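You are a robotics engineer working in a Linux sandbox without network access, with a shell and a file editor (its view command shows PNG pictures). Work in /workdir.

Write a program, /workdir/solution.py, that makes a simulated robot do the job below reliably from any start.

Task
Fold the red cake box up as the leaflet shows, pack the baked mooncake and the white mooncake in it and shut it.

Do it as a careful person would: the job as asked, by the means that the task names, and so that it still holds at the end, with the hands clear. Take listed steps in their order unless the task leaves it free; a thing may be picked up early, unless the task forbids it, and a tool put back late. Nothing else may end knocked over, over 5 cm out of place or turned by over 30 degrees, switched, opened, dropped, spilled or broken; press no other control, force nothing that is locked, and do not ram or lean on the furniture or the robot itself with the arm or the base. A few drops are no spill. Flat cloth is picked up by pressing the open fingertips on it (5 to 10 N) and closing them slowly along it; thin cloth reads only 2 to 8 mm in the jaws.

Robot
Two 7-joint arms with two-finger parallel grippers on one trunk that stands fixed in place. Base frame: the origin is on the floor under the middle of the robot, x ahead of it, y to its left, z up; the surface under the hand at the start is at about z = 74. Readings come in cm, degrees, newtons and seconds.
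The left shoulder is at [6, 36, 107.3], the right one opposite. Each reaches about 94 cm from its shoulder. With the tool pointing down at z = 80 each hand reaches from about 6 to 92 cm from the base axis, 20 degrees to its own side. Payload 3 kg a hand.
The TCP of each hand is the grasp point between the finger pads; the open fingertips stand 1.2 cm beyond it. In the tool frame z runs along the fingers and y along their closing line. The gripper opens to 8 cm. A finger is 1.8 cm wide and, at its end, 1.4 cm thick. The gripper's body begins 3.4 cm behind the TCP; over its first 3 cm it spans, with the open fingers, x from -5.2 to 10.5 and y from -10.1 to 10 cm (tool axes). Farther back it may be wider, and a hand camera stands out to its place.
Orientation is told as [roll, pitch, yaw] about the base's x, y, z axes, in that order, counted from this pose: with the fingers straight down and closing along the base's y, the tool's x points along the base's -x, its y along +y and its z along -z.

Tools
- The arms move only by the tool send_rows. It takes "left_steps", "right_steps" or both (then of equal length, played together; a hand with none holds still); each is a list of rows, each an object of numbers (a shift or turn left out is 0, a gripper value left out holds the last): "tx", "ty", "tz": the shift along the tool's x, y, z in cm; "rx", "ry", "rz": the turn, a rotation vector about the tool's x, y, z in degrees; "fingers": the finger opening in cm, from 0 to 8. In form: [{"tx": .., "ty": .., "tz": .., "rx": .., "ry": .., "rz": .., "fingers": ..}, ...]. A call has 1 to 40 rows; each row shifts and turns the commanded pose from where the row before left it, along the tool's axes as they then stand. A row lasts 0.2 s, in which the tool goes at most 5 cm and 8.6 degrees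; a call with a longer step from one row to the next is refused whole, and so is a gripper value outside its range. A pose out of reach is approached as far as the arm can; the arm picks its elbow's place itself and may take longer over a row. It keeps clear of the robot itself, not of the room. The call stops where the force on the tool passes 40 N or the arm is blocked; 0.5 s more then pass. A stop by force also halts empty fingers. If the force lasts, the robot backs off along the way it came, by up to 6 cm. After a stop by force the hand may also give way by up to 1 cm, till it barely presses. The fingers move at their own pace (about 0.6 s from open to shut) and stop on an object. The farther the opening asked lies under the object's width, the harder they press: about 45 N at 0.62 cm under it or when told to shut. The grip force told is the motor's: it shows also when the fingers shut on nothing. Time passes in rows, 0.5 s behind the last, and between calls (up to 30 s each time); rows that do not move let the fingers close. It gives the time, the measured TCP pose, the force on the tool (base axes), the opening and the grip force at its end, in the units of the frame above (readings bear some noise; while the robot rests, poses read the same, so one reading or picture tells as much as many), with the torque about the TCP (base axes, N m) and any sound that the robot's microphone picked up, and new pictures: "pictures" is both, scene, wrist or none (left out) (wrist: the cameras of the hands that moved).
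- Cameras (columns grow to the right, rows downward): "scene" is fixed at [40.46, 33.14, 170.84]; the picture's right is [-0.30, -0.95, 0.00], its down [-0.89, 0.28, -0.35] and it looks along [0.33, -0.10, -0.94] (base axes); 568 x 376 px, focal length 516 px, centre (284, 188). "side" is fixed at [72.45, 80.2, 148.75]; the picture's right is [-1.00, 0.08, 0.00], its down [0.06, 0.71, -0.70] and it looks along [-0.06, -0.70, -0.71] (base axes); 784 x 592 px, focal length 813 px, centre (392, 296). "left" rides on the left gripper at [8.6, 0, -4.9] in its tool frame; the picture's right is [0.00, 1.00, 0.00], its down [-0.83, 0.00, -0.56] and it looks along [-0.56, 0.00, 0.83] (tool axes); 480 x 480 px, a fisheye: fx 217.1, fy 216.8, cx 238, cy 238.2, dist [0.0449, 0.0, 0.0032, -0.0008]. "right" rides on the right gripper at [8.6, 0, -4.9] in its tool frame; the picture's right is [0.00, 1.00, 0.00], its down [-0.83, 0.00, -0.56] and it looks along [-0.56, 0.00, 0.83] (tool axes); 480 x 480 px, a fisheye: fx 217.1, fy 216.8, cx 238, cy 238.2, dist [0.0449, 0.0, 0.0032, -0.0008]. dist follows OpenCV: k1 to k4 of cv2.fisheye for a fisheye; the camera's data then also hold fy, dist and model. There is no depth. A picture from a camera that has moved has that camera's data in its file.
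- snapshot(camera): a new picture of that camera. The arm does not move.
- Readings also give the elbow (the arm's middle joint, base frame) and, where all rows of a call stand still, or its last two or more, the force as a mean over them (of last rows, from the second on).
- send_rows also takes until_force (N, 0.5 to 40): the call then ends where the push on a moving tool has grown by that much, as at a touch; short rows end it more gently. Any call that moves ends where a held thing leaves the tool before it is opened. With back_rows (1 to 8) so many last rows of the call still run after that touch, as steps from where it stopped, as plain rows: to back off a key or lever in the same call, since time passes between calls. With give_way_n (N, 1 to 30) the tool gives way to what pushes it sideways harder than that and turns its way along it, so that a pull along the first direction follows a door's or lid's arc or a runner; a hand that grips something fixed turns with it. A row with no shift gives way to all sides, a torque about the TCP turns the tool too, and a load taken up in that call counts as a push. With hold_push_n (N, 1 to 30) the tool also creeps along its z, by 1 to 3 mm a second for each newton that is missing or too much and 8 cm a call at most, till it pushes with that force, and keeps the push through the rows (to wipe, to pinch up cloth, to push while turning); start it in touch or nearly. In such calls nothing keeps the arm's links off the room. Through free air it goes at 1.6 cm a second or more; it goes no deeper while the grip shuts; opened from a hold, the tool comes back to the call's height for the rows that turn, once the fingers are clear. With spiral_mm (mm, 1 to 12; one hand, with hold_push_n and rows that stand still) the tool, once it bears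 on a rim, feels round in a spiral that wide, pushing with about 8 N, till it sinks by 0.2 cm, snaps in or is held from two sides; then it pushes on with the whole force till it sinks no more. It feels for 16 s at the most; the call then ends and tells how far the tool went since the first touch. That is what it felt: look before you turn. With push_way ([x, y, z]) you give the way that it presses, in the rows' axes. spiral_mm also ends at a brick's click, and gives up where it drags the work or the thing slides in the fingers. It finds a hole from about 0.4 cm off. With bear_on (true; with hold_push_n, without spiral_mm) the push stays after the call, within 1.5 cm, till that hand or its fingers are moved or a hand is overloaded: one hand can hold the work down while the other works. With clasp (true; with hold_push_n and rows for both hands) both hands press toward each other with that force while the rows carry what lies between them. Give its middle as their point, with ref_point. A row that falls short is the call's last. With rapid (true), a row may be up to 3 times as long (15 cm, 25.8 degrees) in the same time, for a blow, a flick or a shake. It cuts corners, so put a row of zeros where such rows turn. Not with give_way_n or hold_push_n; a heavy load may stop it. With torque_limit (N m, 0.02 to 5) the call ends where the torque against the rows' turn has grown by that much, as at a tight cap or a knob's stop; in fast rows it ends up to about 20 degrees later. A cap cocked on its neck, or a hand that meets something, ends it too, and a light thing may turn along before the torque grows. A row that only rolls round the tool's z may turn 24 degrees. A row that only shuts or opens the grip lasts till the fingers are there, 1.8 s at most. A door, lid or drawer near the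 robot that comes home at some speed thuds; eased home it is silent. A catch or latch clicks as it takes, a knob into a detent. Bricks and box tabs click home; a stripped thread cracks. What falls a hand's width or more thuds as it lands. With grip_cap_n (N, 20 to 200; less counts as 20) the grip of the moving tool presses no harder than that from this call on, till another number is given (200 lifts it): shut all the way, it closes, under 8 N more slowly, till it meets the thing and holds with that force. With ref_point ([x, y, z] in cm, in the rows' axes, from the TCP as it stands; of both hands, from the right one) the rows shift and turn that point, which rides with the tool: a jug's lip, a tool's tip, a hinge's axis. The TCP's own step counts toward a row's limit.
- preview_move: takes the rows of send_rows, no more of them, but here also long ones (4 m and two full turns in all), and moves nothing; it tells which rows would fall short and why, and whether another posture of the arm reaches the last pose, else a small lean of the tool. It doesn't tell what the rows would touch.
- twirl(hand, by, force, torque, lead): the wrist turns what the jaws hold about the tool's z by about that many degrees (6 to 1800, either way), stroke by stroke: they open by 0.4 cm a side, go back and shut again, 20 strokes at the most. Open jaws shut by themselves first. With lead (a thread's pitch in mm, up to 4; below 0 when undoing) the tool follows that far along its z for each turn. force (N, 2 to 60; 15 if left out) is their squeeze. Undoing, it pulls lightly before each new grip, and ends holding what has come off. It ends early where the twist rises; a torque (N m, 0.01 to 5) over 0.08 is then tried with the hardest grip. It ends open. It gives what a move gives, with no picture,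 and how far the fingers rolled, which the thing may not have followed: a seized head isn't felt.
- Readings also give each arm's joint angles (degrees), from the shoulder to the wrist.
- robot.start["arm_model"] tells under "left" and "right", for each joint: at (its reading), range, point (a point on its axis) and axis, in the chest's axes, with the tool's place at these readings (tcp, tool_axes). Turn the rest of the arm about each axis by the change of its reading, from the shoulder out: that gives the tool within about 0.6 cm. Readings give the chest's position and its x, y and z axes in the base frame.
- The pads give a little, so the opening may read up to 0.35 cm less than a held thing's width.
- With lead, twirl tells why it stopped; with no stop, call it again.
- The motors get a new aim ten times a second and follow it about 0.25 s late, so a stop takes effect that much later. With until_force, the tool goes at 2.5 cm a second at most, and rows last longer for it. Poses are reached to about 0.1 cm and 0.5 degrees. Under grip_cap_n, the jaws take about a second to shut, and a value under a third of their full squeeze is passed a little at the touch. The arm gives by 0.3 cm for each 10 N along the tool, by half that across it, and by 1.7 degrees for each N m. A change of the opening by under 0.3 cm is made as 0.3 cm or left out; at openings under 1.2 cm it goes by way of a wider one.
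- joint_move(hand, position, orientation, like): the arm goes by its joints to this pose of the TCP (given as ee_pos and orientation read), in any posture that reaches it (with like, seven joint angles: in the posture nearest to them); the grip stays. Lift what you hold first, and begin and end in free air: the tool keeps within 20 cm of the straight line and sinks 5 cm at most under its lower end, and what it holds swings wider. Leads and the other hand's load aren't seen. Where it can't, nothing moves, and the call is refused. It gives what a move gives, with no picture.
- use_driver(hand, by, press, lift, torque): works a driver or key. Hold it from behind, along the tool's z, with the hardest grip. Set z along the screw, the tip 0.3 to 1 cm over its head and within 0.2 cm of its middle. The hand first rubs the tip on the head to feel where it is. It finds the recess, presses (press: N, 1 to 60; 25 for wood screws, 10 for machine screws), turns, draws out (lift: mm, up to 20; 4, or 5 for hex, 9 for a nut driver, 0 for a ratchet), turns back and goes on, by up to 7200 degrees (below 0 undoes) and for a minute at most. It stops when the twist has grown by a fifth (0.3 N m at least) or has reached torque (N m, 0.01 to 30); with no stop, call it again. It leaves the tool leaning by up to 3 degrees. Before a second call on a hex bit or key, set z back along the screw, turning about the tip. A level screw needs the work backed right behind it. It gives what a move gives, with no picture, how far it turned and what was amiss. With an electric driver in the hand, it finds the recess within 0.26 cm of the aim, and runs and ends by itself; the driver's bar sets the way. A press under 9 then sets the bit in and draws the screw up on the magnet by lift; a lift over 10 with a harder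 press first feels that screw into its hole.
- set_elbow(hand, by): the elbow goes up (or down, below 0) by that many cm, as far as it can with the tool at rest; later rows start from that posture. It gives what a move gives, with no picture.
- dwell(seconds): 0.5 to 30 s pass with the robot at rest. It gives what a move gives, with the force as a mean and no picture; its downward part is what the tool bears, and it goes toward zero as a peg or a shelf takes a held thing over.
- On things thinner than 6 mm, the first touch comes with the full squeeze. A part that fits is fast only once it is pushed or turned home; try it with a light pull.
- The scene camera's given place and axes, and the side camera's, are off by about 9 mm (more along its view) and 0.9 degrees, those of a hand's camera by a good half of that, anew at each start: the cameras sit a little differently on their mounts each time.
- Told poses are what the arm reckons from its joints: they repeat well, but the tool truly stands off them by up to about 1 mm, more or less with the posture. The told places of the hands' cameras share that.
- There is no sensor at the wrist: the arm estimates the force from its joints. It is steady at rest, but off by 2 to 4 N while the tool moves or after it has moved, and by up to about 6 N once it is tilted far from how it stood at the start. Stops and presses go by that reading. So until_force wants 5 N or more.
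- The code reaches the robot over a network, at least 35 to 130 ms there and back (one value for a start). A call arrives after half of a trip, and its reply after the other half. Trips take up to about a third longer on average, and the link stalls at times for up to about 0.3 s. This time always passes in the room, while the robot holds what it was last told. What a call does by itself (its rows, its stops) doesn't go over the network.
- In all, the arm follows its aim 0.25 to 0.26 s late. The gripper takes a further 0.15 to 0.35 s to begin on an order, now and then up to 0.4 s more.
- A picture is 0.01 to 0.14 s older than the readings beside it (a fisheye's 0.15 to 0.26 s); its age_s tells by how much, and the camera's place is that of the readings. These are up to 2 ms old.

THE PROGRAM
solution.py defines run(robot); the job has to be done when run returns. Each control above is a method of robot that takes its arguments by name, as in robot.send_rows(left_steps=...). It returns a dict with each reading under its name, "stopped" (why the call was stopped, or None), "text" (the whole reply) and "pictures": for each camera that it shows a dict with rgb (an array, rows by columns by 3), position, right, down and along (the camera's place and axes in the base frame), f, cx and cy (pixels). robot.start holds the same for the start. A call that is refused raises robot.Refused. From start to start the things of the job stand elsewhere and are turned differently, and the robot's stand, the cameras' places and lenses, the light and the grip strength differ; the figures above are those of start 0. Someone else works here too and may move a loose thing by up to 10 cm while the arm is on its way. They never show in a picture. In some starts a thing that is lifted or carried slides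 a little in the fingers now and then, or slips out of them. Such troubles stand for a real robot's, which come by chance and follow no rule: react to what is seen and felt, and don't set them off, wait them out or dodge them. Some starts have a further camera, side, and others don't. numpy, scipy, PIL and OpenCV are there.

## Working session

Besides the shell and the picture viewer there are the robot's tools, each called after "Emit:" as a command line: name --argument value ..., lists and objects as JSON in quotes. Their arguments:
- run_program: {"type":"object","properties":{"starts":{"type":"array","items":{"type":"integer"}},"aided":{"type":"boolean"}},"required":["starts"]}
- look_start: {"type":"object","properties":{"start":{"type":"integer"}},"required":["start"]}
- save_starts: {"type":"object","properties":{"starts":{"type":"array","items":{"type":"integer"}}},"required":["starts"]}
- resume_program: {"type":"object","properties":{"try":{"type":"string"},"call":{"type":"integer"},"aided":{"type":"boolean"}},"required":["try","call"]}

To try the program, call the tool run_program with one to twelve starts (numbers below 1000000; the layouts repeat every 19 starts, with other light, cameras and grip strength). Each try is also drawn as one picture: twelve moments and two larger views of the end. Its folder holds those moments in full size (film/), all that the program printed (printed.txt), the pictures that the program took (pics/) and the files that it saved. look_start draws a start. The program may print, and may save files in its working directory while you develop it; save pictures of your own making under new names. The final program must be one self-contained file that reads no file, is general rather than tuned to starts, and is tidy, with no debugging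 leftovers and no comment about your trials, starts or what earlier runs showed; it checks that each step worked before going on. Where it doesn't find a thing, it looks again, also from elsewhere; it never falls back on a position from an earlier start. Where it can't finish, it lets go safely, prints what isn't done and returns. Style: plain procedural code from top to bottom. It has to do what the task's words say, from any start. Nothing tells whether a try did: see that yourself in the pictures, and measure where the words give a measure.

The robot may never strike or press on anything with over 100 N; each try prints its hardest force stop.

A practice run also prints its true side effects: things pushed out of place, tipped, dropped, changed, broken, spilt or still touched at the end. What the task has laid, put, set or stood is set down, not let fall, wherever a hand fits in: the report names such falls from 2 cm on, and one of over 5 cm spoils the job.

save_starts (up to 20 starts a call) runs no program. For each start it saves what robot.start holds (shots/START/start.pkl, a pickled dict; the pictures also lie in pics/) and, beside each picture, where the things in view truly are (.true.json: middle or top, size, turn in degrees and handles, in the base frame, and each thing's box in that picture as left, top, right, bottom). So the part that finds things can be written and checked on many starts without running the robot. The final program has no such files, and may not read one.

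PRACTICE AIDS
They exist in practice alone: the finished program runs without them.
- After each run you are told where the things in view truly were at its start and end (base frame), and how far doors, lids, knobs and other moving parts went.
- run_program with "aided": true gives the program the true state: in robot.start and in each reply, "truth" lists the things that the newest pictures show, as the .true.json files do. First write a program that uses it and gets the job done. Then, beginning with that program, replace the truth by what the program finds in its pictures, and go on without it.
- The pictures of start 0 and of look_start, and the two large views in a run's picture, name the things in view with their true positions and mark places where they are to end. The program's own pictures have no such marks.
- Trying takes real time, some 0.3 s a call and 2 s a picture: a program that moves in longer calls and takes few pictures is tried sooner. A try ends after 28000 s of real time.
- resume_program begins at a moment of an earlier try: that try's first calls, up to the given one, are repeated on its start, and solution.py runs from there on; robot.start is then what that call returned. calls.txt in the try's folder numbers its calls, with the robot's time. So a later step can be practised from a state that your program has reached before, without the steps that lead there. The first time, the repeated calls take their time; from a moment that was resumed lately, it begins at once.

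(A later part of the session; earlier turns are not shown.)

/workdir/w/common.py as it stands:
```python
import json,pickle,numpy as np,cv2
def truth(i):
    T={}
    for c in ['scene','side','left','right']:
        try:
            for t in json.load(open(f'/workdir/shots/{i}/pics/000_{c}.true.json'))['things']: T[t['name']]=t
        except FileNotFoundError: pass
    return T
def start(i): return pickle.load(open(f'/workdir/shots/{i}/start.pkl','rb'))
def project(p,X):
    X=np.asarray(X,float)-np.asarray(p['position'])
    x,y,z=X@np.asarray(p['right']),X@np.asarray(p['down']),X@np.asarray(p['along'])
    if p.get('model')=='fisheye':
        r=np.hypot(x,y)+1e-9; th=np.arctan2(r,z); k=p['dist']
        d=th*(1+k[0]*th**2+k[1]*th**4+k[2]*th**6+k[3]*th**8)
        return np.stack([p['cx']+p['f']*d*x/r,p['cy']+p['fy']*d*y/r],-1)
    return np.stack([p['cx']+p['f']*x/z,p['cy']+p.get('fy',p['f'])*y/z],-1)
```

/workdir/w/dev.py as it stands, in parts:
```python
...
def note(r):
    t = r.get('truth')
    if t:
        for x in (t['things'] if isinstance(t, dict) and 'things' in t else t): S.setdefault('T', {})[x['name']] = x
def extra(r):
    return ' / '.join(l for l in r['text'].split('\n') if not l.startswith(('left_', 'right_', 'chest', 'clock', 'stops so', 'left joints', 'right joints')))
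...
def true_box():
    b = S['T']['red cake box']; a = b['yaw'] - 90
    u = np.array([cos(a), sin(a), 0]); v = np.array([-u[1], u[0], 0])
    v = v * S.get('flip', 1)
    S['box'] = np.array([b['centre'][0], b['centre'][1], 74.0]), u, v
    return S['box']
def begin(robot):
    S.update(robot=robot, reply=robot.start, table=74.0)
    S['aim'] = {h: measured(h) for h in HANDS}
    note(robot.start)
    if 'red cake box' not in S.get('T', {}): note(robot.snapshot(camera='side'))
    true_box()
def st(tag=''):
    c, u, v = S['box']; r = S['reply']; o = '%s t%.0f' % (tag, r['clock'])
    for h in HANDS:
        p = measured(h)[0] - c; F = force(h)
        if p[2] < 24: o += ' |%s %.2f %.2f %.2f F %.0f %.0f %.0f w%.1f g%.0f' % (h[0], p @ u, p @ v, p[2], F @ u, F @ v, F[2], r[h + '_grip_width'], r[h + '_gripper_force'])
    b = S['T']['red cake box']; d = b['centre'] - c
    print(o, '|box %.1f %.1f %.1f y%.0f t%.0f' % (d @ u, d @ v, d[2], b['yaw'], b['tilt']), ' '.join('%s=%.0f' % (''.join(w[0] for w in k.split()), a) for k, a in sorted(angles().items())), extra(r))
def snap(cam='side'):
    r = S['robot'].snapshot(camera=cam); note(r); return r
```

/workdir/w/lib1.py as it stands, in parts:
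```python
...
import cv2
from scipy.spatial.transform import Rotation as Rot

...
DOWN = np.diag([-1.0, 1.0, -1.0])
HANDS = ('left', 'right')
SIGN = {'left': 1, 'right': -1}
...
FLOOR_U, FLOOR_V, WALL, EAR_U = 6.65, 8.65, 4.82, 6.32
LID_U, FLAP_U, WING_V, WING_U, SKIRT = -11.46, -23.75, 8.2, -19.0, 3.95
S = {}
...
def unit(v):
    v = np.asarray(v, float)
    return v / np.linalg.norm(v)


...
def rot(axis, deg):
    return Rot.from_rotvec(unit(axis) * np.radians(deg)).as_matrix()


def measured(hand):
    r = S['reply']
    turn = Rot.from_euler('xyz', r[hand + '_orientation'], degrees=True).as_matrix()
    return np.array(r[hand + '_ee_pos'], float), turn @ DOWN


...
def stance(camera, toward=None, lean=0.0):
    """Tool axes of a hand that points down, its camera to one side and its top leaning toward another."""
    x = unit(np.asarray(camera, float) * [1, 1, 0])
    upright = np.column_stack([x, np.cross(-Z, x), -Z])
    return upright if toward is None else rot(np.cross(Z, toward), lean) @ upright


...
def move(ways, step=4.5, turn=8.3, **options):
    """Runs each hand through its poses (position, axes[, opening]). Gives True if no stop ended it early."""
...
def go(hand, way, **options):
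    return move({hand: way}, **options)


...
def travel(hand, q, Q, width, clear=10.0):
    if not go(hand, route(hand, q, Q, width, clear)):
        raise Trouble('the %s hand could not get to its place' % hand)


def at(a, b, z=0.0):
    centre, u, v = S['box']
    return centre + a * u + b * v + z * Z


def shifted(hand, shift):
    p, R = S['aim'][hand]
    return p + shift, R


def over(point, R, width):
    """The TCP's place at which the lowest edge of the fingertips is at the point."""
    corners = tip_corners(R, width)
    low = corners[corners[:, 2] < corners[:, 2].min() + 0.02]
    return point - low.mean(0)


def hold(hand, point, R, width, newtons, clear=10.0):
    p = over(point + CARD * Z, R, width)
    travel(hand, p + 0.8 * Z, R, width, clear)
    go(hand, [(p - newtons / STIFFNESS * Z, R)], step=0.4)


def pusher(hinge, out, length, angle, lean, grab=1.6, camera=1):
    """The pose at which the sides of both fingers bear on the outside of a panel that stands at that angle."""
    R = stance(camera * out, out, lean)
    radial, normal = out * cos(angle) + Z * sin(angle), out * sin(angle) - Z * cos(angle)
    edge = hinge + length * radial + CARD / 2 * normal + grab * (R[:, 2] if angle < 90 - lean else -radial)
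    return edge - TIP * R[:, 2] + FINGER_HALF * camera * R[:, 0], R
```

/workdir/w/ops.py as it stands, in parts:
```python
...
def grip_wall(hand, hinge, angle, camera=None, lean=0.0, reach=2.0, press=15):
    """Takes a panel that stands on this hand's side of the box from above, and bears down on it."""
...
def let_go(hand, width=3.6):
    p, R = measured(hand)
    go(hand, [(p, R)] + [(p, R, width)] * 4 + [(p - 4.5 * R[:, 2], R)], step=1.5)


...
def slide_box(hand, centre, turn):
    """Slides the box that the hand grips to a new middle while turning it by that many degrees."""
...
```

```bash
cd /workdir
cat > w/f6.py <<'E'

def run(robot):
    begin(robot); c, u, v = true_box(); st('start')
    R = stance(v)
    travel('left', at(5.6, 0, 7.5), R, 0)
    go('left', [(at(5.6, 0, 5.9), R)], step=0.4); st('press'); print({k: x for k, x in S['reply'].items() if k not in ('text', 'truth', 'pictures') and not k.startswith(('left', 'right', 'chest'))})
    go('left', [shifted('left', 6 * Z), shifted('left', 10 * Z + 20 * u)])
    c, u, v = true_box()
    grip_wall('right', at(-2, -FLOOR_V, 0.15), 90, -u, 0, press=0); st('grip')
    slide_box('right', np.array([59, -11 - WING_V, 74]), -np.degrees(np.arctan2(u[1], u[0]))); st('slid')
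    let_go('right'); c, u, v = true_box()
    hold('right', at(-18, -4.5), stance(-v, -v, 8), 6, 15); st('hold lid')
    H = at(WING_U, WING_V, 0.15)
    arc = lambda a: pusher(H, v, SKIRT, a, np.interp(a, [20, 80], [35, 20]), np.interp(a, [60, 120], [1.6, 1.2]))
    p, R = arc(-2)
    travel('left', p + 2 * v, R, 2.5)
    go('left', [arc(-2)], step=0.6); st('under')
    for a0, a1 in [(0, 45), (45, 90), (90, 135), (135, 150), (150, 165), (165, 175)]:
        go('left', [arc(a) for a in np.linspace(a0, a1, 7)[1:]]); st('A %d' % a1)
    H = at(WING_U, -WING_V, 0.15)
    arc = lambda a: pusher(H, -v, SKIRT, a, np.interp(a, [20, 80], [18, 20]), np.interp(a, [20, 45], [0.8, 1.2]))
    p, R = arc(22)
    travel('right', p - 1.5 * v, R, 2.5, 7); st('at B')
    for a0, a1 in [(20, 45), (45, 90), (90, 135), (135, 165)]:
        go('right', [arc(a) for a in np.linspace(a0, a1, 7)[1:]]); st('B %d' % a1)
    snap()
    move({h: [pusher(at(WING_U, SIGN[h] * WING_V, 0.15), SIGN[h] * v, SKIRT, a, 20, 1.2) for a in np.linspace(160, 75, 12)] for h in HANDS}); st('open')
    move({h: [shifted(h, 10 * Z + SIGN[h] * 4 * v)] for h in HANDS}); st('up')
    snap()
E
cat w/lib1.py w/ops.py w/dev.py w/f6.py > solution.py
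```

```text
(no output)
```

Emit:
resume_program --try "018_start13" --call 107 --aided true

```text
start 13: the program ran to its end; ended at 236 s after 28 calls; force stops 0; side effects: none; picture: runs/021_start13/film.png
truly, at the start (base frame, cm): red cake box middle [49.4, -31.2, 74.1], turned 94.0 degrees; baked mooncake middle [90.2, -31.5, 76.1], turned 7.0 degrees; red cake box inside top [49.2, -31.2, 74.3], turned 94.0 degrees; white mooncake middle [81.4, -29.5, 76.1], turned 7.0 degrees; red cake box back wall middle [40.3, -31.8, 74.1], turned to -0.0 degrees (shut 90.0, open 0.0); red cake box lid middle [31.8, -32.4, 74.1], turned to -0.0 degrees (shut 90.0, open 0.0); red cake box left lid wing middle [32.2, -42.4, 74.1], turned to 0.0 degrees (shut 90.0, open 0.0); red cake box left back ear middle [41.2, -42.8, 74.1], turned to 0.0 degrees (shut 90.0, open 0.0); red cake box lid flap middle [23.7, -33.0, 74.1], turned to 0.0 degrees (shut 90.0, open 0.0); red cake box right lid wing middle [30.8, -22.5, 74.1], turned to 0.0 degrees (shut 90.0, open 0.0); red cake box left side middle [50.2, -42.2, 74.1], turned to 0.0 degrees (shut 90.0, open 0.0); red cake box right back ear middle [39.6, -20.8, 74.1], turned to 0.0 degrees (shut 90.0, open 0.0); red cake box right side middle [48.6, -20.1, 74.1], turned to 0.0 degrees (shut 90.0, open 0.0); red cake box front wall middle [58.4, -30.5, 74.1], turned to -0.0 degrees (shut 90.0, open 0.0); red cake box left front ear middle [59.4, -41.5, 74.1], turned to -0.0 degrees (shut 90.0, open 0.0); red cake box wall top middle [61.2, -30.3, 74.1], turned to -0.0 degrees (shut 90.0, open 0.0)
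truly, at the end (base frame, cm): red cake box middle [61.1, -22.5, 74.2], turned 99.0 degrees; baked mooncake middle [90.2, -31.5, 76.1], turned 7.0 degrees; red cake box inside top [60.9, -22.5, 74.3], turned 99.0 degrees; white mooncake middle [81.4, -29.5, 76.1], turned 7.0 degrees; red cake box left lid wing middle [45.0, -35.2, 74.8], turned to 20.1 degrees (shut 90.0, open 0.0); red cake box lid flap middle [35.7, -26.7, 74.2], turned to 0.1 degrees (shut 90.0, open 0.0); red cake box right lid wing middle [41.8, -15.6, 74.7], turned to 18.0 degrees (shut 90.0, open 0.0); red cake box lid middle [43.7, -25.4, 74.1], turned to 0.0 degrees (shut 90.0, open 0.0); red cake box left back ear middle [55.2, -29.6, 76.6], turned to 76.5 degrees (shut 90.0, open 0.0); red cake box back wall middle [52.1, -24.0, 74.1], turned to -0.0 degrees (shut 90.0, open 0.0); red cake box right back ear middle [53.4, -17.6, 76.6], turned to 79.8 degrees (shut 90.0, open 0.0); red cake box right side middle [59.7, -13.9, 76.6], turned to 88.8 degrees (shut 90.0, open 0.0); red cake box left side middle [62.5, -31.0, 76.6], turned to 89.8 degrees (shut 90.0, open 0.0); red cake box wall top middle [67.4, -21.5, 79.0], turned to 81.0 degrees (shut 90.0, open 0.0); red cake box inner wall middle [67.0, -21.5, 76.7], turned to 98.0 degrees (shut 90.0, open 0.0); red cake box front wall middle [67.7, -21.4, 76.6], turned to 89.5 degrees (shut 90.0, open 0.0)
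truly, parts that move: red cake box back wall turns from 90 (shut) to 0 (open) degrees: -0 at the start, -0.1 to 0.1 on the way, -0 at the end; red cake box lid turns from 90 (shut) to 0 (open) degrees: -0 at the start, -0.2 to 0.1 on the way, 0 at the end; red cake box left lid wing turns from 90 (shut) to 0 (open) degrees: 0 at the start, 0 to 20.2 on the way, 20.1 at the end; red cake box left back ear turns from 90 (shut) to 0 (open) degrees: 0 at the start, 0 to 76.5 on the way, 76.5 at the end; red cake box lid flap turns from 90 (shut) to 0 (open) degrees: 0 at the start, 0 to 0.1 on the way, 0.1 at the end; red cake box right lid wing turns from 90 (shut) to 0 (open) degrees: 0 at the start, 0 to 37.9 on the way, 18 at the end; red cake box left side turns from 90 (shut) to 0 (open) degrees: 0 at the start, 0 to 89.8 on the way, 89.8 at the end; red cake box right back ear turns from 90 (shut) to 0 (open) degrees: 0 at the start, 0 to 79.8 on the way, 79.8 at the end
2 y90 t0 fw=90 iw=98 lbe=76 lfe=90 llw=20 ls=90 rbe=80 rlw=38 rs=89 wt=81 left hand out of reach, approached as far as the arm can: row 1 (row 1: the arm would meet the other arm; short by 2.5 cm and 5.0 degrees)
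  ! left None [0.07 5.37 0.3 ] [ -0.06 -10.5    0.08] left hand out of reach, approached as far as the arm can: row 1 (row 1: the arm would meet the other arm; short by 2.6 cm and 5.0 degrees)
A 175 t225 |l -18.93 12.07 1.67 F 2 2 -3 w2.5 g0 |r -17.94 -3.88 1.60 F -2 -1 16 w6.0 g1 |box 0.0 0.0 0.2 y90 t0 fw=90 iw=98 lbe=76 lfe=90 llw=20 ls=90 rbe=80 rlw=38 rs=89 wt=81 left hand out of reach, approached as far as the arm can: row 1 (row 1: the arm would meet the other arm; short by 2.6 cm and 5.0 degrees)
at B t227 |l -18.91 12.01 1.70 F -1 0 -2 w2.5 g0 |r -19.03 -14.35 1.58 F -1 -1 2 w2.5 g0 |box 0.4 -0.8 1.2 y91 t7 fw=90 iw=98 lbe=76 lfe=90 llw=12 ls=90 rbe=80 rlw=18 rs=89 wt=81 
B 45 t228 |l -18.90 12.02 1.69 F -1 0 -2 w2.5 g0 |r -18.92 -11.92 2.59 F -1 -0 0 w2.5 g0 |box 1.0 -0.4 1.0 y89 t6 fw=90 iw=98 lbe=76 lfe=90 llw=20 ls=90 rbe=80 rlw=18 rs=89 wt=81 
B 90 t230 |l -18.89 12.00 1.68 F -1 0 -2 w2.5 g0 |r -18.93 -9.58 3.72 F -2 0 -1 w2.5 g0 |box 1.0 -1.0 0.1 y92 t0 fw=90 iw=98 lbe=76 lfe=90 llw=20 ls=90 rbe=80 rlw=18 rs=89 wt=81 
B 135 t232 |l -18.89 12.01 1.69 F -1 0 -2 w2.5 g0 |r -18.93 -7.59 2.99 F -0 1 0 w2.5 g0 |box 1.0 -1.0 0.1 y92 t0 fw=90 iw=98 lbe=76 lfe=90 llw=20 ls=90 rbe=80 rlw=18 rs=89 wt=81 
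B 165 t234 |l -18.89 12.01 1.68 F -1 0 -2 w2.5 g0 |r -19.00 -6.83 1.82 F 1 0 -0 w2.5 g0 |box 1.0 -1.0 0.1 y92 t0 fw=90 iw=98 lbe=76 lfe=90 llw=20 ls=90 rbe=80 rlw=18 rs=89 wt=81 
  ! left None [ 0.1  -2.72 -1.62] [-0.07 -1.4  -0.19] left hand out of reach, approached as far as the arm can: row 2 (row 2: the arm would meet the other arm; short by 0.7 cm and 1.0 degrees)
  ! right None [ 0.03  3.2  -1.18] [-0.1  0.   0. ] left hand out of reach, approached as far as the arm can: row 2 (row 2: the arm would meet the other arm; short by 0.7 cm and 1.0 degrees)
open t235 |l -18.90 7.56 1.98 F -2 -2 -1 w2.5 g0 |r -18.97 -7.08 2.42 F -1 1 -1 w2.5 g0 |box 2.0 -3.1 0.2 y99 t0 fw=90 iw=98 lbe=76 lfe=90 llw=20 ls=90 rbe=80 rlw=18 rs=89 wt=81 left hand out of reach, approached as far as the arm can: row 2 (row 2: the arm would meet the other arm; short by 0.7 cm and 1.0 degrees)
up t236 |l -18.99 11.58 11.98 F 0 -1 -2 w2.5 g0 |r -18.98 -11.11 12.37 F 1 1 -0 w2.5 g0 |box 2.0 -3.1 0.2 y99 t0 fw=90 iw=98 lbe=76 lfe=90 llw=20 ls=90 rbe=80 rlw=18 rs=89 wt=81
```

```bash
cd /workdir; head -14 runs/021_start13/printed.txt | cut -c1-330; sed -n '108,125p' runs/021_start13/calls.txt | tr '\n' ';'; python - <<'E'
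import sys; sys.path.insert(0,'/workdir/w')
from common import *
import json
print(json.dumps(start(13)['arm_model'], default=lambda x: x.tolist())[:3000])
E
```

```text
start t190 |l 12.35 2.98 12.78 F -0 -0 -0 w3.6 g0 |r -13.56 -8.76 13.48 F 1 -0 -1 w3.6 g0 |box 0.0 0.0 0.2 y-177 t0 fw=90 iw=104 lbe=76 lfe=90 llw=20 ls=88 rbe=80 rs=88 wt=74 taken
press t192 |l 5.60 -0.05 6.34 F 1 2 9 w0.0 g31 |r -13.56 -8.73 13.49 F -0 -0 -1 w3.6 g0 |box 0.0 0.0 0.1 y-177 t0 fw=90 iw=98 lbe=76 lfe=90 llw=20 ls=89 rbe=80 rs=89 wt=81 heard: click, click
{'stopped': None, 'clock': 192.1, 'heard': 'click, click', 'stops so far': '1, the hardest at 43 N'}
grip t200 |l 25.50 -0.11 16.01 F 1 -0 -1 w0.0 g30 |r -2.02 -8.67 3.38 F 1 1 1 w0.3 g41 |box -0.1 0.1 0.2 y-177 t0 fw=90 iw=98 lbe=76 lfe=90 llw=20 ls=89 rbe=80 rs=89 wt=81 
slid t204 |l -10.43 24.85 16.01 F 0 1 -1 w0.0 g31 |r -1.97 -8.67 3.36 F -0 1 1 w0.3 g41 |box 0.1 -0.2 0.2 y90 t0 fw=90 iw=98 lbe=76 lfe=90 llw=20 ls=90 rbe=80 rs=89 wt=81 
hold lid t211 |l -10.54 25.05 16.01 F -0 -1 -1 w0.0 g30 |r -17.95 -3.85 1.59 F -3 1 15 w6.0 g1 |box 0.0 0.0 0.2 y90 t0 fw=90 iw=98 lbe=76 lfe=90 llw=20 ls=90 rbe=80 rs=89 wt=81 
under t218 |l -18.93 12.76 -0.95 F -0 2 -2 w2.5 g0 |r -17.95 -3.85 1.59 F -3 1 15 w6.0 g1 |box 0.0 0.0 0.2 y90 t0 fw=90 iw=98 lbe=76 lfe=90 llw=20 ls=90 rbe=80 rs=89 wt=81 
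A 45 t221 |l -18.89 12.10 1.66 F 3 3 -3 w2.5 g0 |r -17.94 -3.88 1.62 F -2 -1 16 w6.0 g1 |box 0.0 0.0 0.2 y90 t1 fw=90 iw=98 lbe=76 lfe=90 llw=20 ls=90 rbe=80 rlw=36 rs=89 wt=81 left hand out of reach, approached as far as the arm can: row 6 (row 6: the arm would meet the other arm; short by 0.5 cm and 2.0 degrees)
  ! left None [ 0.11  2.51 -1.86] [ -0.06 -10.6    0.08] left hand out of reach, approached as far as the arm can: row 1 (row 1: the arm would meet the other arm; short by 0.5 cm and 2.0 degrees)
A 90 t222 |l -18.89 12.09 1.67 F 2 2 -4 w2.5 g0 |r -17.94 -3.88 1.62 F -2 -1 16 w6.0 g1 |box 0.0 0.0 0.2 y90 t1 fw=90 iw=98 lbe=76 lfe=90 llw=20 ls=90 rbe=80 rlw=37 rs=89 wt=81 left hand out of reach, approached as far as the arm can: row 1 (row 1: the arm would meet the other arm; short by 0.5 cm and 2.0 degrees)
  ! left None [ 0.09  4.49 -1.36] [ -0.06 -10.6    0.08] left hand out of reach, approached as far as the arm can: row 1 (row 1: the arm would meet the other arm; short by 1.7 cm and 5.0 degrees)
A 135 t222 |l -18.91 12.08 1.67 F 2 2 -4 w2.5 g0 |r -17.94 -3.88 1.61 F -2 -1 16 w6.0 g1 |box 0.0 0.0 0.2 y90 t0 fw=90 iw=98 lbe=76 lfe=90 llw=20 ls=90 rbe=80 rlw=37 rs=89 wt=81 left hand out of reach, approached as far as the arm can: row 1 (row 1: the arm would meet the other arm; short by 1.7 cm and 5.0 degrees)
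  ! left None [ 0.08  4.95 -0.81] [ -0.06 -10.5    0.08] left hand out of reach, approached as far as the arm can: row 1 (row 1: the arm would meet the other arm; short by 2.4 cm and 5.0 degrees)
A 150 t223 |l -18.92 12.07 1.67 F 2 2 -4 w2.5 g0 |r -17.94 -3.88 1.61 F -2 -1 16 w6.0 g1 |box 0.0 0.0 0.2 y90 t0 fw=90 iw=98 lbe=76 lfe=90 llw=20 ls=90 rbe=80 rlw=38 rs=89 wt=81 left hand out of reach, approached as far as the arm can: row 1 (row 1: the arm would meet the other arm; short by 2.4 cm and 5.0 degrees)
108 190.7 s send_rows;109 192.1 s send_rows;110 194.8 s send_rows;111 196.3 s send_rows;112 197.4 s send_rows;113 199.4 s send_rows;114 200.2 s send_rows;115 203.9 s send_rows;116 206.5 s send_rows;117 210.0 s send_rows;118 211.4 s send_rows;119 215.7 s send_rows;120 217.5 s send_rows;121 220.8 s send_rows;122 221.6 s send_rows;123 222.3 s send_rows;124 223.1 s send_rows;125 223.9 s send_rows;{"left": {"at": [38.82, -0.58, 10.87, 122.21, 0.22, 58.25, 49.7], "range": [[-164.0, 164.0], [-99.0, 99.0], [-164.0, 164.0], [6.0, 174.0], [-164.0, 164.0], [-33.0, 179.0], [-209.0, 119.0]], "point": [[6.0, 36.0, 0.0], [6.0, 36.0, 0.0], [5.75, 36.2, 31.6], [11.09, 29.91, 31.68], [35.06, 1.7, 18.56], [35.06, 1.7, 18.56], [40.77, -5.03, 7.88]], "axis": [[0.0, 0.0, -1.0], [0.6269, 0.7791, 0.0], [0.0079, -0.0063, -1.0], [0.7625, 0.6469, 0.0019], [-0.5516, 0.6486, 0.5245], [0.7612, 0.6485, -0.0014], [-0.0002, 0.0025, 1.0]], "slides": [false, false, false, false, false, false, false], "tcp": [40.77, -5.05, -2.12], "tool_axes": [[-1.0, -0.0022, -0.0002], [-0.0022, 1.0, -0.0025], [0.0002, -0.0025, -1.0]]}, "right": {"at": [-3.66, -41.28, 4.37, 163.82, 3.48, 57.51, -2.35], "range": [[-164.0, 164.0], [-99.0, 99.0], [-164.0, 164.0], [6.0, 174.0], [-164.0, 164.0], [-33.0, 179.0], [-209.0, 119.0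]], "point": [[6.0, -36.0, 0.0], [6.0, -36.0, 0.0], [-14.8, -34.67, 23.75], [-8.59, -34.44, 29.17], [28.19, -35.37, 15.43], [28.19, -35.37, 15.43], [36.96, -35.7, 4.72]], "axis": [[0.0, 0.0, 1.0], [0.0639, 0.998, 0.0], [-0.6584, 0.0421, 0.7515], [0.0065, 0.9987, -0.0503], [0.842, -0.0326, -0.5385], [0.0393, 0.9992, 0.0009], [-0.0016, 0.001, -1.0]], "slides": [false, false, false, false, false, false, false], "tcp": [36.95, -35.69, -5.28], "tool_axes": [[-1.0, -0.0018, 0.0016], [-0.0018, 1.0, 0.001], [-0.0016, 0.001, -1.0]]}}
```

View /workdir/runs/021_start13/film.png

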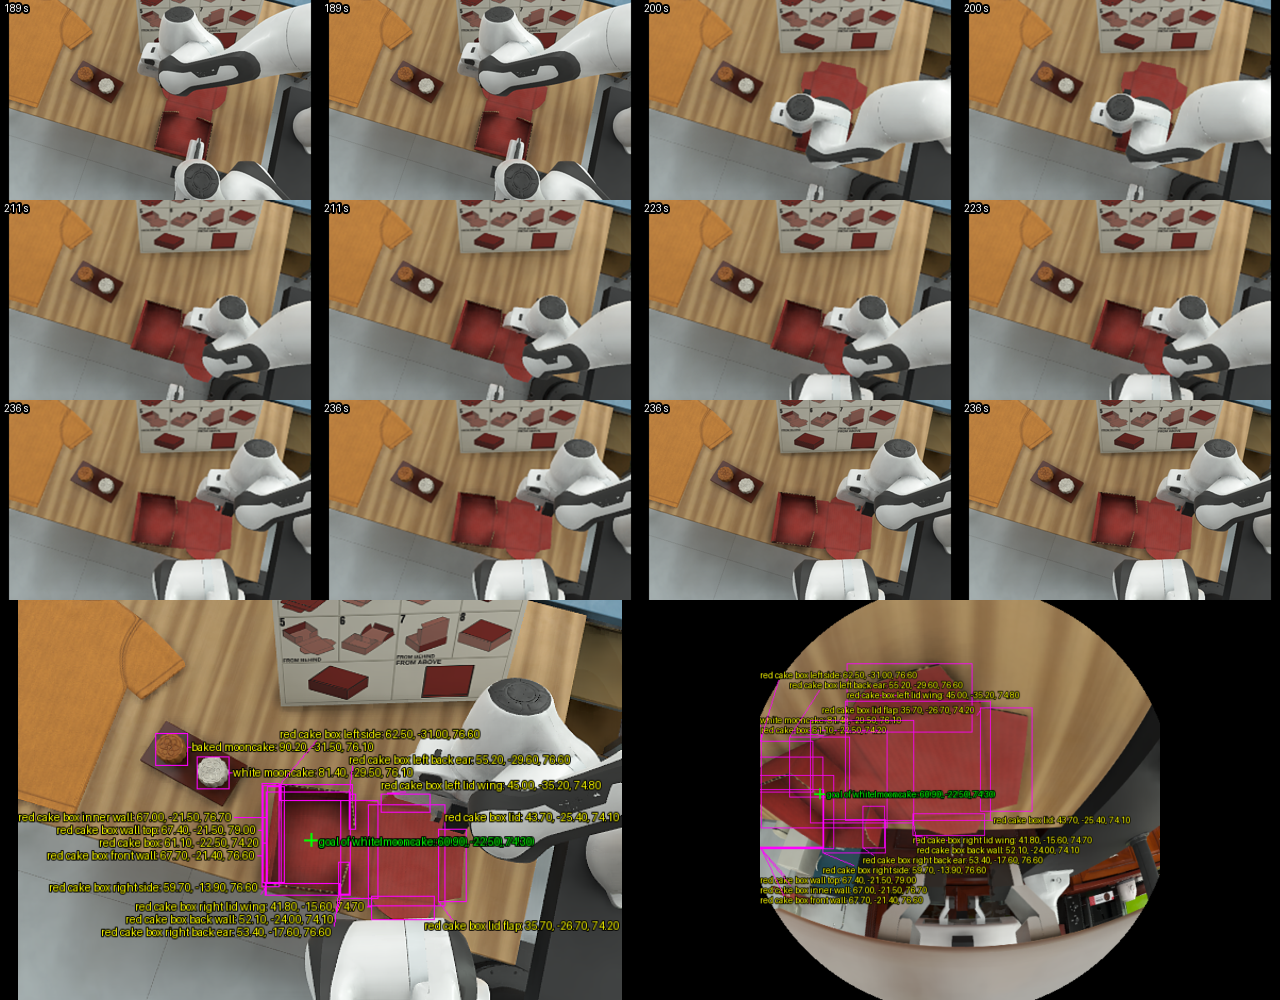

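```bash
cd /workdir
cat > w/kin.py <<'E'


def chain(hand, joints):
    """Points and axes of the arm's joints, and the tool's pose, at these joint angles (base frame)."""
    model, chest = S['arms'][hand], S['chest']
    R, t, points, axes = np.eye(3), chest, [], []
    for point, axis, turn in zip(model['point'], model['axis'], np.asarray(joints) - model['at']):
        points.append(R @ point + t)
        axes.append(R @ axis)
        R = R @ rot(axis, turn)
        t = points[-1] - R @ point
    return np.array(points), np.array(axes), R @ model['tcp'] + t, R @ np.transpose(model['tool_axes'])


def swivel(hand, points):
    """How far the elbow is swung outward about the line from the shoulder to the wrist, in degrees."""
    line = unit(points[5] - points[0])
    outward = unit(np.cross(Z, line)) * SIGN[hand]
    elbow = points[3] - points[0]
    return np.degrees(np.arctan2(elbow @ outward, elbow @ np.cross(line, outward) * SIGN[hand]))


def posture(hand, p, R, swing):
    """Joint angles that bring the tool to the pose with the elbow swung outward by that much, and the miss."""
    limits = np.array(S['arms'][hand]['range']) + [4, -4]

    def errors(joints):
        points, _, q, Q = chain(hand, joints)
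        return np.r_[q - p, 20 * Rot.from_matrix(Q @ R.T).as_rotvec(), 0.01 * (swivel(hand, points) - swing), 0.001 * joints[[0, 2]]]

    seed = np.array([0, 10, 0, 120, 0, 50, -45.0])
    fit = least_squares(errors, seed, bounds=limits.T, max_nfev=60)
    return fit.x, np.linalg.norm(fit.fun[:6])
E
sed -i 's/^from scipy.spatial.transform import Rotation as Rot/from scipy.optimize import least_squares\nfrom scipy.spatial.transform import Rotation as Rot/' w/lib1.py
python - <<'E'
s=open('/workdir/w/dev.py').read()
s=s.replace("    note(robot.start)\n","    note(robot.start)\n    S['arms'] = robot.start.get('arm_model') or ARM13; S['chest'] = np.array(robot.start['chest position'])\n")
import sys; sys.path.insert(0,'/workdir/w')
from common import *
import json
a=start(13)
s+="ARM13 = "+repr(a['arm_model'])+"\n"
s+='''def arms():
    r = S['reply']
    for h in HANDS:
        j = np.array(r[h + '_joint angles']); pts, ax, p, R = chain(h, j)
        print('    ', h, j, 'elbow', pts[3], 'wrist', pts[5], 'swivel %.0f' % swivel(h, pts), 'fk err %.2f %.1f' % (np.linalg.norm(p - measured(h)[0]), np.degrees(Rot.from_matrix(R.T @ measured(h)[1]).magnitude())))
'''
open('/workdir/w/dev.py','w').write(s)
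print([k for k in a.keys()])
E
cat > w/t1.py <<'E'
import sys; sys.path.insert(0,'/workdir/w')
from common import start
exec(open('/workdir/w/lib1.py').read()); exec(open('/workdir/w/kin.py').read()); exec(open('/workdir/w/dev.py').read())
import time
for i in (13, 0, 7):
    a = start(i); S.update(reply=a, arms=a['arm_model'], chest=np.array(a['chest position'])); arms(); print(a['left_elbow'], a['right_elbow'])
    print(np.array(a['arm_model']['left']['point'])[0], a['chest position'], a['chest axes'])
for h, p, cam in [('right', [41,-24,76], [0,-1,0]), ('left', [41,-10,76], [0,1,0]), ('left', [60,-10,76], [-1,0.2,0]), ('left', [60,-10,76], [1,0,0]), ('right', [60,-10,76], [1,0,0])]:
    for sw in (0, 25):
        t = time.time(); j, miss = posture(h, np.array(p, float), stance(cam), sw); pts = chain(h, j)[0]
        print(h, p, cam, j, '%.2f' % miss, '%.0f' % swivel(h, pts), pts[3], '%.2fs' % (time.time() - t))
E
python w/t1.py
```

```text
['stopped', 'text', 'clock', 'left_ee_pos', 'left_orientation', 'left_wrist_force', 'left_wrist_torque', 'left_grip_width', 'left_gripper_force', 'left_joint angles', 'left_elbow', 'right_ee_pos', 'right_orientation', 'right_wrist_force', 'right_wrist_torque', 'right_grip_width', 'right_gripper_force', 'right_joint angles', 'right_elbow', 'chest position', 'chest axes', 'pictures', 'arm_model']
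     left [ 38.8  -0.6  10.9 122.2   0.2  58.2  49.7] elbow [ 11.09  29.91 138.98] wrist [ 35.06   1.69 125.88] swivel -0 fk err 0.03 0.1
     right [ -3.7 -41.3   4.4 163.8   3.5  57.5  -2.4] elbow [ -8.59 -34.43 136.46] wrist [ 28.2  -35.38 122.75] swivel -4 fk err 0.06 0.1
[11.07, 29.88, 139.0] [-8.6, -34.39, 136.5]
[ 6. 36.  0.] [0.01, -0.01, 107.3] [[1.0, 0.0004, 0.0], [-0.0004, 1.0, 0.0], [0.0, 0.0, 1.0]]
     left [-13.5 -14.1   1.5 144.7   0.5  49.4 -12.4] elbow [  6.35  35.88 139.96] wrist [ 40.09  43.2  121.22] swivel -0 fk err 0.04 0.0
     right [ 30.8   2.8   5.7 129.3  -0.4  47.9  36.7] elbow [ 13.96 -30.29 138.46] wrist [ 41.26  -9.97 118.85] swivel 0 fk err 0.03 0.1
[6.39, 35.91, 139.99] [13.91, -30.3, 138.5]
[ 6. 36.  0.] [0.01, 0.02, 107.3] [[1.0, 0.0, 0.0], [0.0, 1.0, 0.0], [0.0, 0.0, 1.0]]
     left [  7.8 -21.7   7.2 150.7   3.4  50.9  12.3] elbow [  1.81  35.53 139.67] wrist [ 35.89  27.57 121.85] swivel -3 fk err 0.03 0.0
     right [ 10.6   4.4   4.7 122.8  -0.4  52.8  15.6] elbow [ 16.32 -33.39 138.16] wrist [ 50.61 -23.9  121.53] swivel 0 fk err 0.04 0.1
[1.8, 35.52, 139.69] [16.31, -33.41, 138.2]
[ 6. 36.  0.] [-0.0, 0.0, 107.29] [[1.0, 0.0, 0.0], [0.0, 1.0, 0.0], [0.0, 0.0, 1.0]]
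right [41, -24, 76] [0, -1, 0] [ 13.54  18.72   2.28 158.05 -12.8    3.33 -61.51] 0.00 1 [ 23.37 -31.48 134.57] 0.12s
right [41, -24, 76] [0, -1, 0] [-43.55  31.94  46.77 150.73 -75.64  23.46 -17.07] 0.00 24 [ 25.73 -46.47 131.11] 0.17s
left [41, -10, 76] [0, 1, 0] [ 51.05  36.06   1.52 118.89  -2.1   25.08 -35.82] 0.00 1 [ 21.71  16.22 127.98] 0.11s
left [41, -10, 76] [0, 1, 0] [ 15.18  44.62  35.7  115.81 -46.23  34.58  -7.05] 0.00 25 [ 30.76  24.29 125.08] 0.11s
left [60, -10, 76] [-1, 0.2, 0] [40.01 53.2   0.49 84.63 -0.59 42.18 29.43] 0.00 0 [ 29.11  16.5  119.62] 0.06s
left [60, -10, 76] [-1, 0.2, 0] [ 17.37  58.5   29.04  83.04 -34.2   47.43  46.93] 0.00 25 [ 34.11  23.01 117.65] 0.11s
left [60, -10, 76] [1, 0, 0] [  40.02   53.2     0.49   84.64   -0.59   42.17 -139.26] 0.00 0 [ 29.11  16.5  119.62] 0.10s
left [60, -10, 76] [1, 0, 0] [  17.36   58.5    29.05   83.05  -34.2    47.42 -121.76] 0.00 25 [ 34.11  23.01 117.66] 0.08s
right [60, -10, 76] [1, 0, 0] [  25.04   38.36    0.63  114.14   -0.85   27.51 -153.7 ] 0.00 0 [ 29.59 -24.89 126.95] 0.14s
right [60, -10, 76] [1, 0, 0] [  -9.18   46.25   34.24  111.39  -43.65   36.09 -126.34] 0.00 25 [ 33.93 -35.82 124.22] 0.06s
```

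```bash
cd /workdir; python - <<'E'
s=open('/workdir/w/kin.py').read()
s+='''

def best_posture(hand, p, R):
    lean = -R[:, 2] @ unit(np.cross(Z, p - S['chest'] - [6, 36 * SIGN[hand], 0])) * SIGN[hand]
    return posture(hand, p, R, max(np.degrees(np.arcsin(lean)), 0) + 8)


def settle(hand, p, R):
    joints, miss = best_posture(hand, p, R)
    turn = Rot.from_matrix(R @ DOWN.T).as_euler('xyz', degrees=True)
    S['reply'] = S['robot'].joint_move(hand=hand, position=list(map(float, p)), orientation=list(map(float, turn)), like=list(map(float, joints)))
    note(S['reply']); print('   jm', joints, '%.2f' % miss, extra(S['reply']), S['reply']['clock'])
    S['aim'][hand] = p, R
'''
open('/workdir/w/kin.py','w').write(s)
E
cat > w/f7.py <<'E'

def run(robot):
    begin(robot); c, u, v = true_box(); st('start'); arms()
    R = stance(-v, -v, 8)
    go('right', [shifted('right', 4 * Z)])
    settle('right', over(at(-18, -4.5, 10), R, 6), R); arms()
    hold('right', at(-18, -4.5), R, 6, 15); st('hold lid'); arms()
    H = at(WING_U, WING_V, 0.15)
    arc = lambda a: pusher(H, v, SKIRT, a, np.interp(a, [20, 80], [35, 20]), np.interp(a, [60, 120], [1.6, 1.2]))
    p, R = arc(-2)
    settle('left', p + 2 * v + 12 * Z, R); arms()
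    travel('left', p + 2 * v, R, 2.5)
    go('left', [arc(-2)], step=0.6); st('under'); arms()
    for a0, a1 in [(0, 45), (45, 90), (90, 135), (135, 150), (150, 165), (165, 175)]:
        if not go('left', [arc(a) for a in np.linspace(a0, a1, 7)[1:]]): st(); arms(); return
        st('A %d' % a1)
    arms()
    H = at(WING_U, -WING_V, 0.15)
    arc = lambda a: pusher(H, -v, SKIRT, a, np.interp(a, [20, 80], [18, 20]), np.interp(a, [20, 45], [0.8, 1.2]))
    p, R = arc(22)
    travel('right', p - 1.5 * v, R, 2.5, 7); st('at B'); arms()
    for a0, a1 in [(20, 45), (45, 90), (90, 135), (135, 165)]:
        if not go('right', [arc(a) for a in np.linspace(a0, a1, 7)[1:]]): st(); arms(); return
        st('B %d' % a1)
    snap(); arms()
    move({h: [pusher(at(WING_U, SIGN[h] * WING_V, 0.15), SIGN[h] * v, SKIRT, a, 20, 1.2) for a in np.linspace(160, 75, 12)] for h in HANDS}); st('open')
    move({h: [shifted(h, 10 * Z + SIGN[h] * 4 * v)] for h in HANDS}); st('up')
    snap()
E
cat > w/mk.sh <<'E'
cd /workdir; cat w/lib1.py w/kin.py w/ops.py w/dev.py w/$1.py > solution.py
E
sh w/mk.sh f7
```

```text
(no output)
```

Emit:
resume_program --try "021_start13" --call 116 --aided true

```text
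start 13: the program ran to its end; ended at 225 s after 10 calls; force stops 0; side effects: cake box lid is still touched; cake box right dust is still touched; picture: runs/022_start13/film.png
truly, at the start (base frame, cm): red cake box middle [49.4, -31.2, 74.1], turned 94.0 degrees; baked mooncake middle [90.2, -31.5, 76.1], turned 7.0 degrees; red cake box inside top [49.2, -31.2, 74.3], turned 94.0 degrees; white mooncake middle [81.4, -29.5, 76.1], turned 7.0 degrees; red cake box back wall middle [40.3, -31.8, 74.1], turned to -0.0 degrees (shut 90.0, open 0.0); red cake box lid middle [31.8, -32.4, 74.1], turned to -0.0 degrees (shut 90.0, open 0.0); red cake box left lid wing middle [32.2, -42.4, 74.1], turned to 0.0 degrees (shut 90.0, open 0.0); red cake box left back ear middle [41.2, -42.8, 74.1], turned to 0.0 degrees (shut 90.0, open 0.0); red cake box lid flap middle [23.7, -33.0, 74.1], turned to 0.0 degrees (shut 90.0, open 0.0); red cake box right lid wing middle [30.8, -22.5, 74.1], turned to 0.0 degrees (shut 90.0, open 0.0); red cake box left side middle [50.2, -42.2, 74.1], turned to 0.0 degrees (shut 90.0, open 0.0); red cake box right back ear middle [39.6, -20.8, 74.1], turned to 0.0 degrees (shut 90.0, open 0.0); red cake box right side middle [48.6, -20.1, 74.1], turned to 0.0 degrees (shut 90.0, open 0.0); red cake box front wall middle [58.4, -30.5, 74.1], turned to -0.0 degrees (shut 90.0, open 0.0); red cake box left front ear middle [59.4, -41.5, 74.1], turned to -0.0 degrees (shut 90.0, open 0.0); red cake box wall top middle [61.2, -30.3, 74.1], turned to -0.0 degrees (shut 90.0, open 0.0)
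truly, at the end (base frame, cm): red cake box middle [59.1, -19.4, 74.2], turned 90.0 degrees; baked mooncake middle [90.2, -31.5, 76.1], turned 7.0 degrees; red cake box inside top [58.9, -19.4, 74.3], turned 90.0 degrees; white mooncake middle [81.4, -29.5, 76.1], turned 7.0 degrees; red cake box right lid wing middle [41.1, -12.1, 75.7], turned to 118.6 degrees (shut 90.0, open 0.0); red cake box lid middle [41.4, -19.4, 74.1], turned to 0.0 degrees (shut 90.0, open 0.0); red cake box left lid wing middle [41.2, -29.3, 74.8], turned to 20.2 degrees (shut 90.0, open 0.0); red cake box lid flap middle [33.4, -19.5, 74.1], turned to 0.1 degrees (shut 90.0, open 0.0); red cake box back wall middle [50.0, -19.4, 74.2], turned to -0.0 degrees (shut 90.0, open 0.0); red cake box left back ear middle [52.1, -25.5, 76.6], turned to 76.5 degrees (shut 90.0, open 0.0); red cake box right back ear middle [52.3, -13.4, 76.6], turned to 79.8 degrees (shut 90.0, open 0.0); red cake box left side middle [59.1, -28.1, 76.6], turned to 89.8 degrees (shut 90.0, open 0.0); red cake box right side middle [59.1, -10.7, 76.6], turned to 88.8 degrees (shut 90.0, open 0.0); red cake box inner wall middle [65.0, -19.4, 76.7], turned to 98.0 degrees (shut 90.0, open 0.0); red cake box wall top middle [65.4, -19.4, 79.0], turned to 81.0 degrees (shut 90.0, open 0.0); red cake box front wall middle [65.8, -19.4, 76.6], turned to 89.5 degrees (shut 90.0, open 0.0)
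truly, parts that move: red cake box back wall turns from 90 (shut) to 0 (open) degrees: -0 at the start, -0.1 to -0 on the way, -0 at the end; red cake box lid turns from 90 (shut) to 0 (open) degrees: -0 at the start, -0 to 0.1 on the way, 0 at the end; red cake box left lid wing turns from 90 (shut) to 0 (open) degrees: 0 at the start, 0 to 20.2 on the way, 20.2 at the end; red cake box left back ear turns from 90 (shut) to 0 (open) degrees: 0 at the start, 0 to 76.5 on the way, 76.5 at the end; red cake box lid flap turns from 90 (shut) to 0 (open) degrees: 0 at the start, 0 to 0.1 on the way, 0.1 at the end; red cake box right lid wing turns from 90 (shut) to 0 (open) degrees: 0 at the start, 0 to 118.6 on the way, 118.6 at the end; red cake box left side turns from 90 (shut) to 0 (open) degrees: 0 at the start, 0 to 89.8 on the way, 89.8 at the end; red cake box right back ear turns from 90 (shut) to 0 (open) degrees: 0 at the start, 0 to 79.8 on the way, 79.8 at the end
bow [ 12.98 -33.85 139.12] wrist [ 32.32 -26.05 105.84] swivel 1 fk err 0.06 0.1
hold lid t212 |l -10.56 25.05 16.01 F 1 0 -0 w0.0 g30 |r -17.98 -3.73 1.58 F -3 2 14 w6.0 g1 |box 0.0 0.0 0.2 y90 t0 fw=90 iw=98 lbe=76 lfe=90 llw=20 ls=90 rbe=80 rs=89 wt=81 
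     left [ 75.6  14.3 -39.5 132.5  15.   37.2  27.8] elbow [ 14.57  23.75 136.35] wrist [ 40.53   9.33 110.65] swivel -9 fk err 0.07 0.1
     right [  36.6   21.3   -7.5  151.3   69.8   10.2 -129.4] elbow [ 21.99 -25.5  133.76] wrist [ 34.35 -20.49  96.83] swivel -3 fk err 0.05 0.1
   jm [  -9.66   33.42   61.19  139.73   54.     -3.71 -104.08] 0.00  217.2
     left [-11.   34.5  61.8 140.6  47.8  -4.7 -98.9] elbow [ 28.12  32.87 131.13] wrist [ 31.46   5.92 102.76] swivel 30 fk err 0.09 0.1
     right [  36.7   21.3   -7.5  151.3   69.8   10.2 -129.4] elbow [ 21.97 -25.47 133.76] wrist [ 34.33 -20.44  96.83] swivel -3 fk err 0.04 0.1
under t220 |l -18.93 12.76 -0.98 F -2 4 -2 w2.5 g0 |r -17.96 -3.75 1.58 F -2 2 14 w6.0 g1 |box 0.0 0.0 0.2 y90 t0 fw=90 iw=98 lbe=76 lfe=90 llw=20 ls=90 rbe=80 rs=89 wt=81 
     left [  -2.8   59.9   52.9  130.6   40.9  -18.4 -107.1] elbow [ 36.13  30.86 118.84] wrist [31.73  3.08 91.43] swivel 48 fk err 0.09 0.1
     right [  36.6   21.3   -7.6  151.3   69.7   10.2 -129.3] elbow [ 21.99 -25.51 133.76] wrist [ 34.38 -20.54  96.83] swivel -3 fk err 0.10 0.1
A 45 t222 |l -18.97 11.77 1.94 F -0 3 -3 w2.5 g0 |r -17.99 -3.80 1.57 F -0 -0 15 w6.0 g1 |box 0.0 0.0 0.2 y90 t0 fw=90 iw=98 lbe=76 lfe=90 llw=20 ls=90 rbe=80 rlw=44 rs=89 wt=81 
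A 90 t224 |l -19.02 9.66 3.56 F -0 5 -2 w2.5 g0 |r -18.00 -3.81 1.57 F -0 -1 15 w6.0 g1 |box 0.0 0.0 0.2 y90 t0 fw=90 iw=98 lbe=76 lfe=90 llw=20 ls=90 rbe=80 rlw=89 rs=89 wt=81 
  ! left None [0.07 0.71 0.48] [-0.   -0.1  -0.28] left hand out of reach, approached as far as the arm can: row 5 (row 5: the arm would meet the other arm; short by 0.4 cm and 0.0 degrees)
 t225 |l -18.93 8.30 3.51 F 1 3 0 w2.5 g0 |r -18.00 -3.81 1.57 F -1 -1 16 w6.0 g1 |box 0.0 0.0 0.2 y90 t0 fw=90 iw=98 lbe=76 lfe=90 llw=20 ls=90 rbe=80 rlw=119 rs=89 wt=81 left hand out of reach, approached as far as the arm can: row 5 (row 5: the arm would meet the other arm; short by 0.4 cm and 0.0 degrees)
     left [ 44.   34.4  12.8 125.   42.7   6.7 -78. ] elbow [ 22.36  17.65 128.83] wrist [31.53 -2.35 96.29] swivel 7 fk err 0.05 0.0
     right [  36.6   21.2   -7.5  151.4   69.7   10.1 -129.5] elbow [ 21.95 -25.53 133.8 ] wrist [ 34.31 -20.51  96.86] swivel -3 fk err 0.07 0.1
```

```bash
cd /workdir; cat runs/022*/printed.txt | sed 's/fw=90 iw=98 lbe=76 lfe=90//' | cut -c1-230 | head -32
```

```text
start t206 |l -10.53 25.02 16.00 F 0 1 -1 w0.0 g30 |r -2.12 -8.48 7.86 F -0 2 -1 w3.6 g0 |box 0.0 0.0 0.2 y90 t0  llw=20 ls=90 rbe=80 rs=89 wt=81 
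     left [ 75.6  14.3 -39.6 132.5  15.   37.2  27.8] elbow [ 14.58  23.76 136.35] wrist [ 40.57   9.38 110.66] swivel -9 fk err 0.07 0.1
     right [ 48.8  27.  -36.5 132.1  33.3  29.7 -14.5] elbow [ 23.04 -24.02 132.44] wrist [ 48.45 -25.71 102.53] swivel -16 fk err 0.07 0.1
   jm [ 34.28  -1.72 -13.38 161.77  22.96  18.4  -90.83] 0.00  210.0
     left [ 75.6  14.3 -39.6 132.5  15.   37.2  27.8] elbow [ 14.58  23.76 136.35] wrist [ 40.57   9.38 110.66] swivel -9 fk err 0.07 0.1
     right [ 44.9  -1.9 -24.2 161.8  22.3  18.3 -90.4] elbow [ 12.98 -33.85 139.12] wrist [ 32.32 -26.05 105.84] swivel 1 fk err 0.06 0.1
hold lid t212 |l -10.56 25.05 16.01 F 1 0 -0 w0.0 g30 |r -17.98 -3.73 1.58 F -3 2 14 w6.0 g1 |box 0.0 0.0 0.2 y90 t0  llw=20 ls=90 rbe=80 rs=89 wt=81 
     left [ 75.6  14.3 -39.5 132.5  15.   37.2  27.8] elbow [ 14.57  23.75 136.35] wrist [ 40.53   9.33 110.65] swivel -9 fk err 0.07 0.1
     right [  36.6   21.3   -7.5  151.3   69.8   10.2 -129.4] elbow [ 21.99 -25.5  133.76] wrist [ 34.35 -20.49  96.83] swivel -3 fk err 0.05 0.1
   jm [  -9.66   33.42   61.19  139.73   54.     -3.71 -104.08] 0.00  217.2
     left [-11.   34.5  61.8 140.6  47.8  -4.7 -98.9] elbow [ 28.12  32.87 131.13] wrist [ 31.46   5.92 102.76] swivel 30 fk err 0.09 0.1
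     right [  36.7   21.3   -7.5  151.3   69.8   10.2 -129.4] elbow [ 21.97 -25.47 133.76] wrist [ 34.33 -20.44  96.83] swivel -3 fk err 0.04 0.1
under t220 |l -18.93 12.76 -0.98 F -2 4 -2 w2.5 g0 |r -17.96 -3.75 1.58 F -2 2 14 w6.0 g1 |box 0.0 0.0 0.2 y90 t0  llw=20 ls=90 rbe=80 rs=89 wt=81 
     left [  -2.8   59.9   52.9  130.6   40.9  -18.4 -107.1] elbow [ 36.13  30.86 118.84] wrist [31.73  3.08 91.43] swivel 48 fk err 0.09 0.1
     right [  36.6   21.3   -7.6  151.3   69.7   10.2 -129.3] elbow [ 21.99 -25.51 133.76] wrist [ 34.38 -20.54  96.83] swivel -3 fk err 0.10 0.1
A 45 t222 |l -18.97 11.77 1.94 F -0 3 -3 w2.5 g0 |r -17.99 -3.80 1.57 F -0 -0 15 w6.0 g1 |box 0.0 0.0 0.2 y90 t0  llw=20 ls=90 rbe=80 rlw=44 rs=89 wt=81 
A 90 t224 |l -19.02 9.66 3.56 F -0 5 -2 w2.5 g0 |r -18.00 -3.81 1.57 F -0 -1 15 w6.0 g1 |box 0.0 0.0 0.2 y90 t0  llw=20 ls=90 rbe=80 rlw=89 rs=89 wt=81 
  ! left None [0.07 0.71 0.48] [-0.   -0.1  -0.28] left hand out of reach, approached as far as the arm can: row 5 (row 5: the arm would meet the other arm; short by 0.4 cm and 0.0 degrees)
 t225 |l -18.93 8.30 3.51 F 1 3 0 w2.5 g0 |r -18.00 -3.81 1.57 F -1 -1 16 w6.0 g1 |box 0.0 0.0 0.2 y90 t0  llw=20 ls=90 rbe=80 rlw=119 rs=89 wt=81 left hand out of reach, approached as far as the arm can: row 5 (row 5: the arm wou
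     left [ 44.   34.4  12.8 125.   42.7   6.7 -78. ] elbow [ 22.36  17.65 128.83] wrist [31.53 -2.35 96.29] swivel 7 fk err 0.05 0.0
     right [  36.6   21.2   -7.5  151.4   69.7   10.1 -129.5] elbow [ 21.95 -25.53 133.8 ] wrist [ 34.31 -20.51  96.86] swivel -3 fk err 0.07 0.1
```

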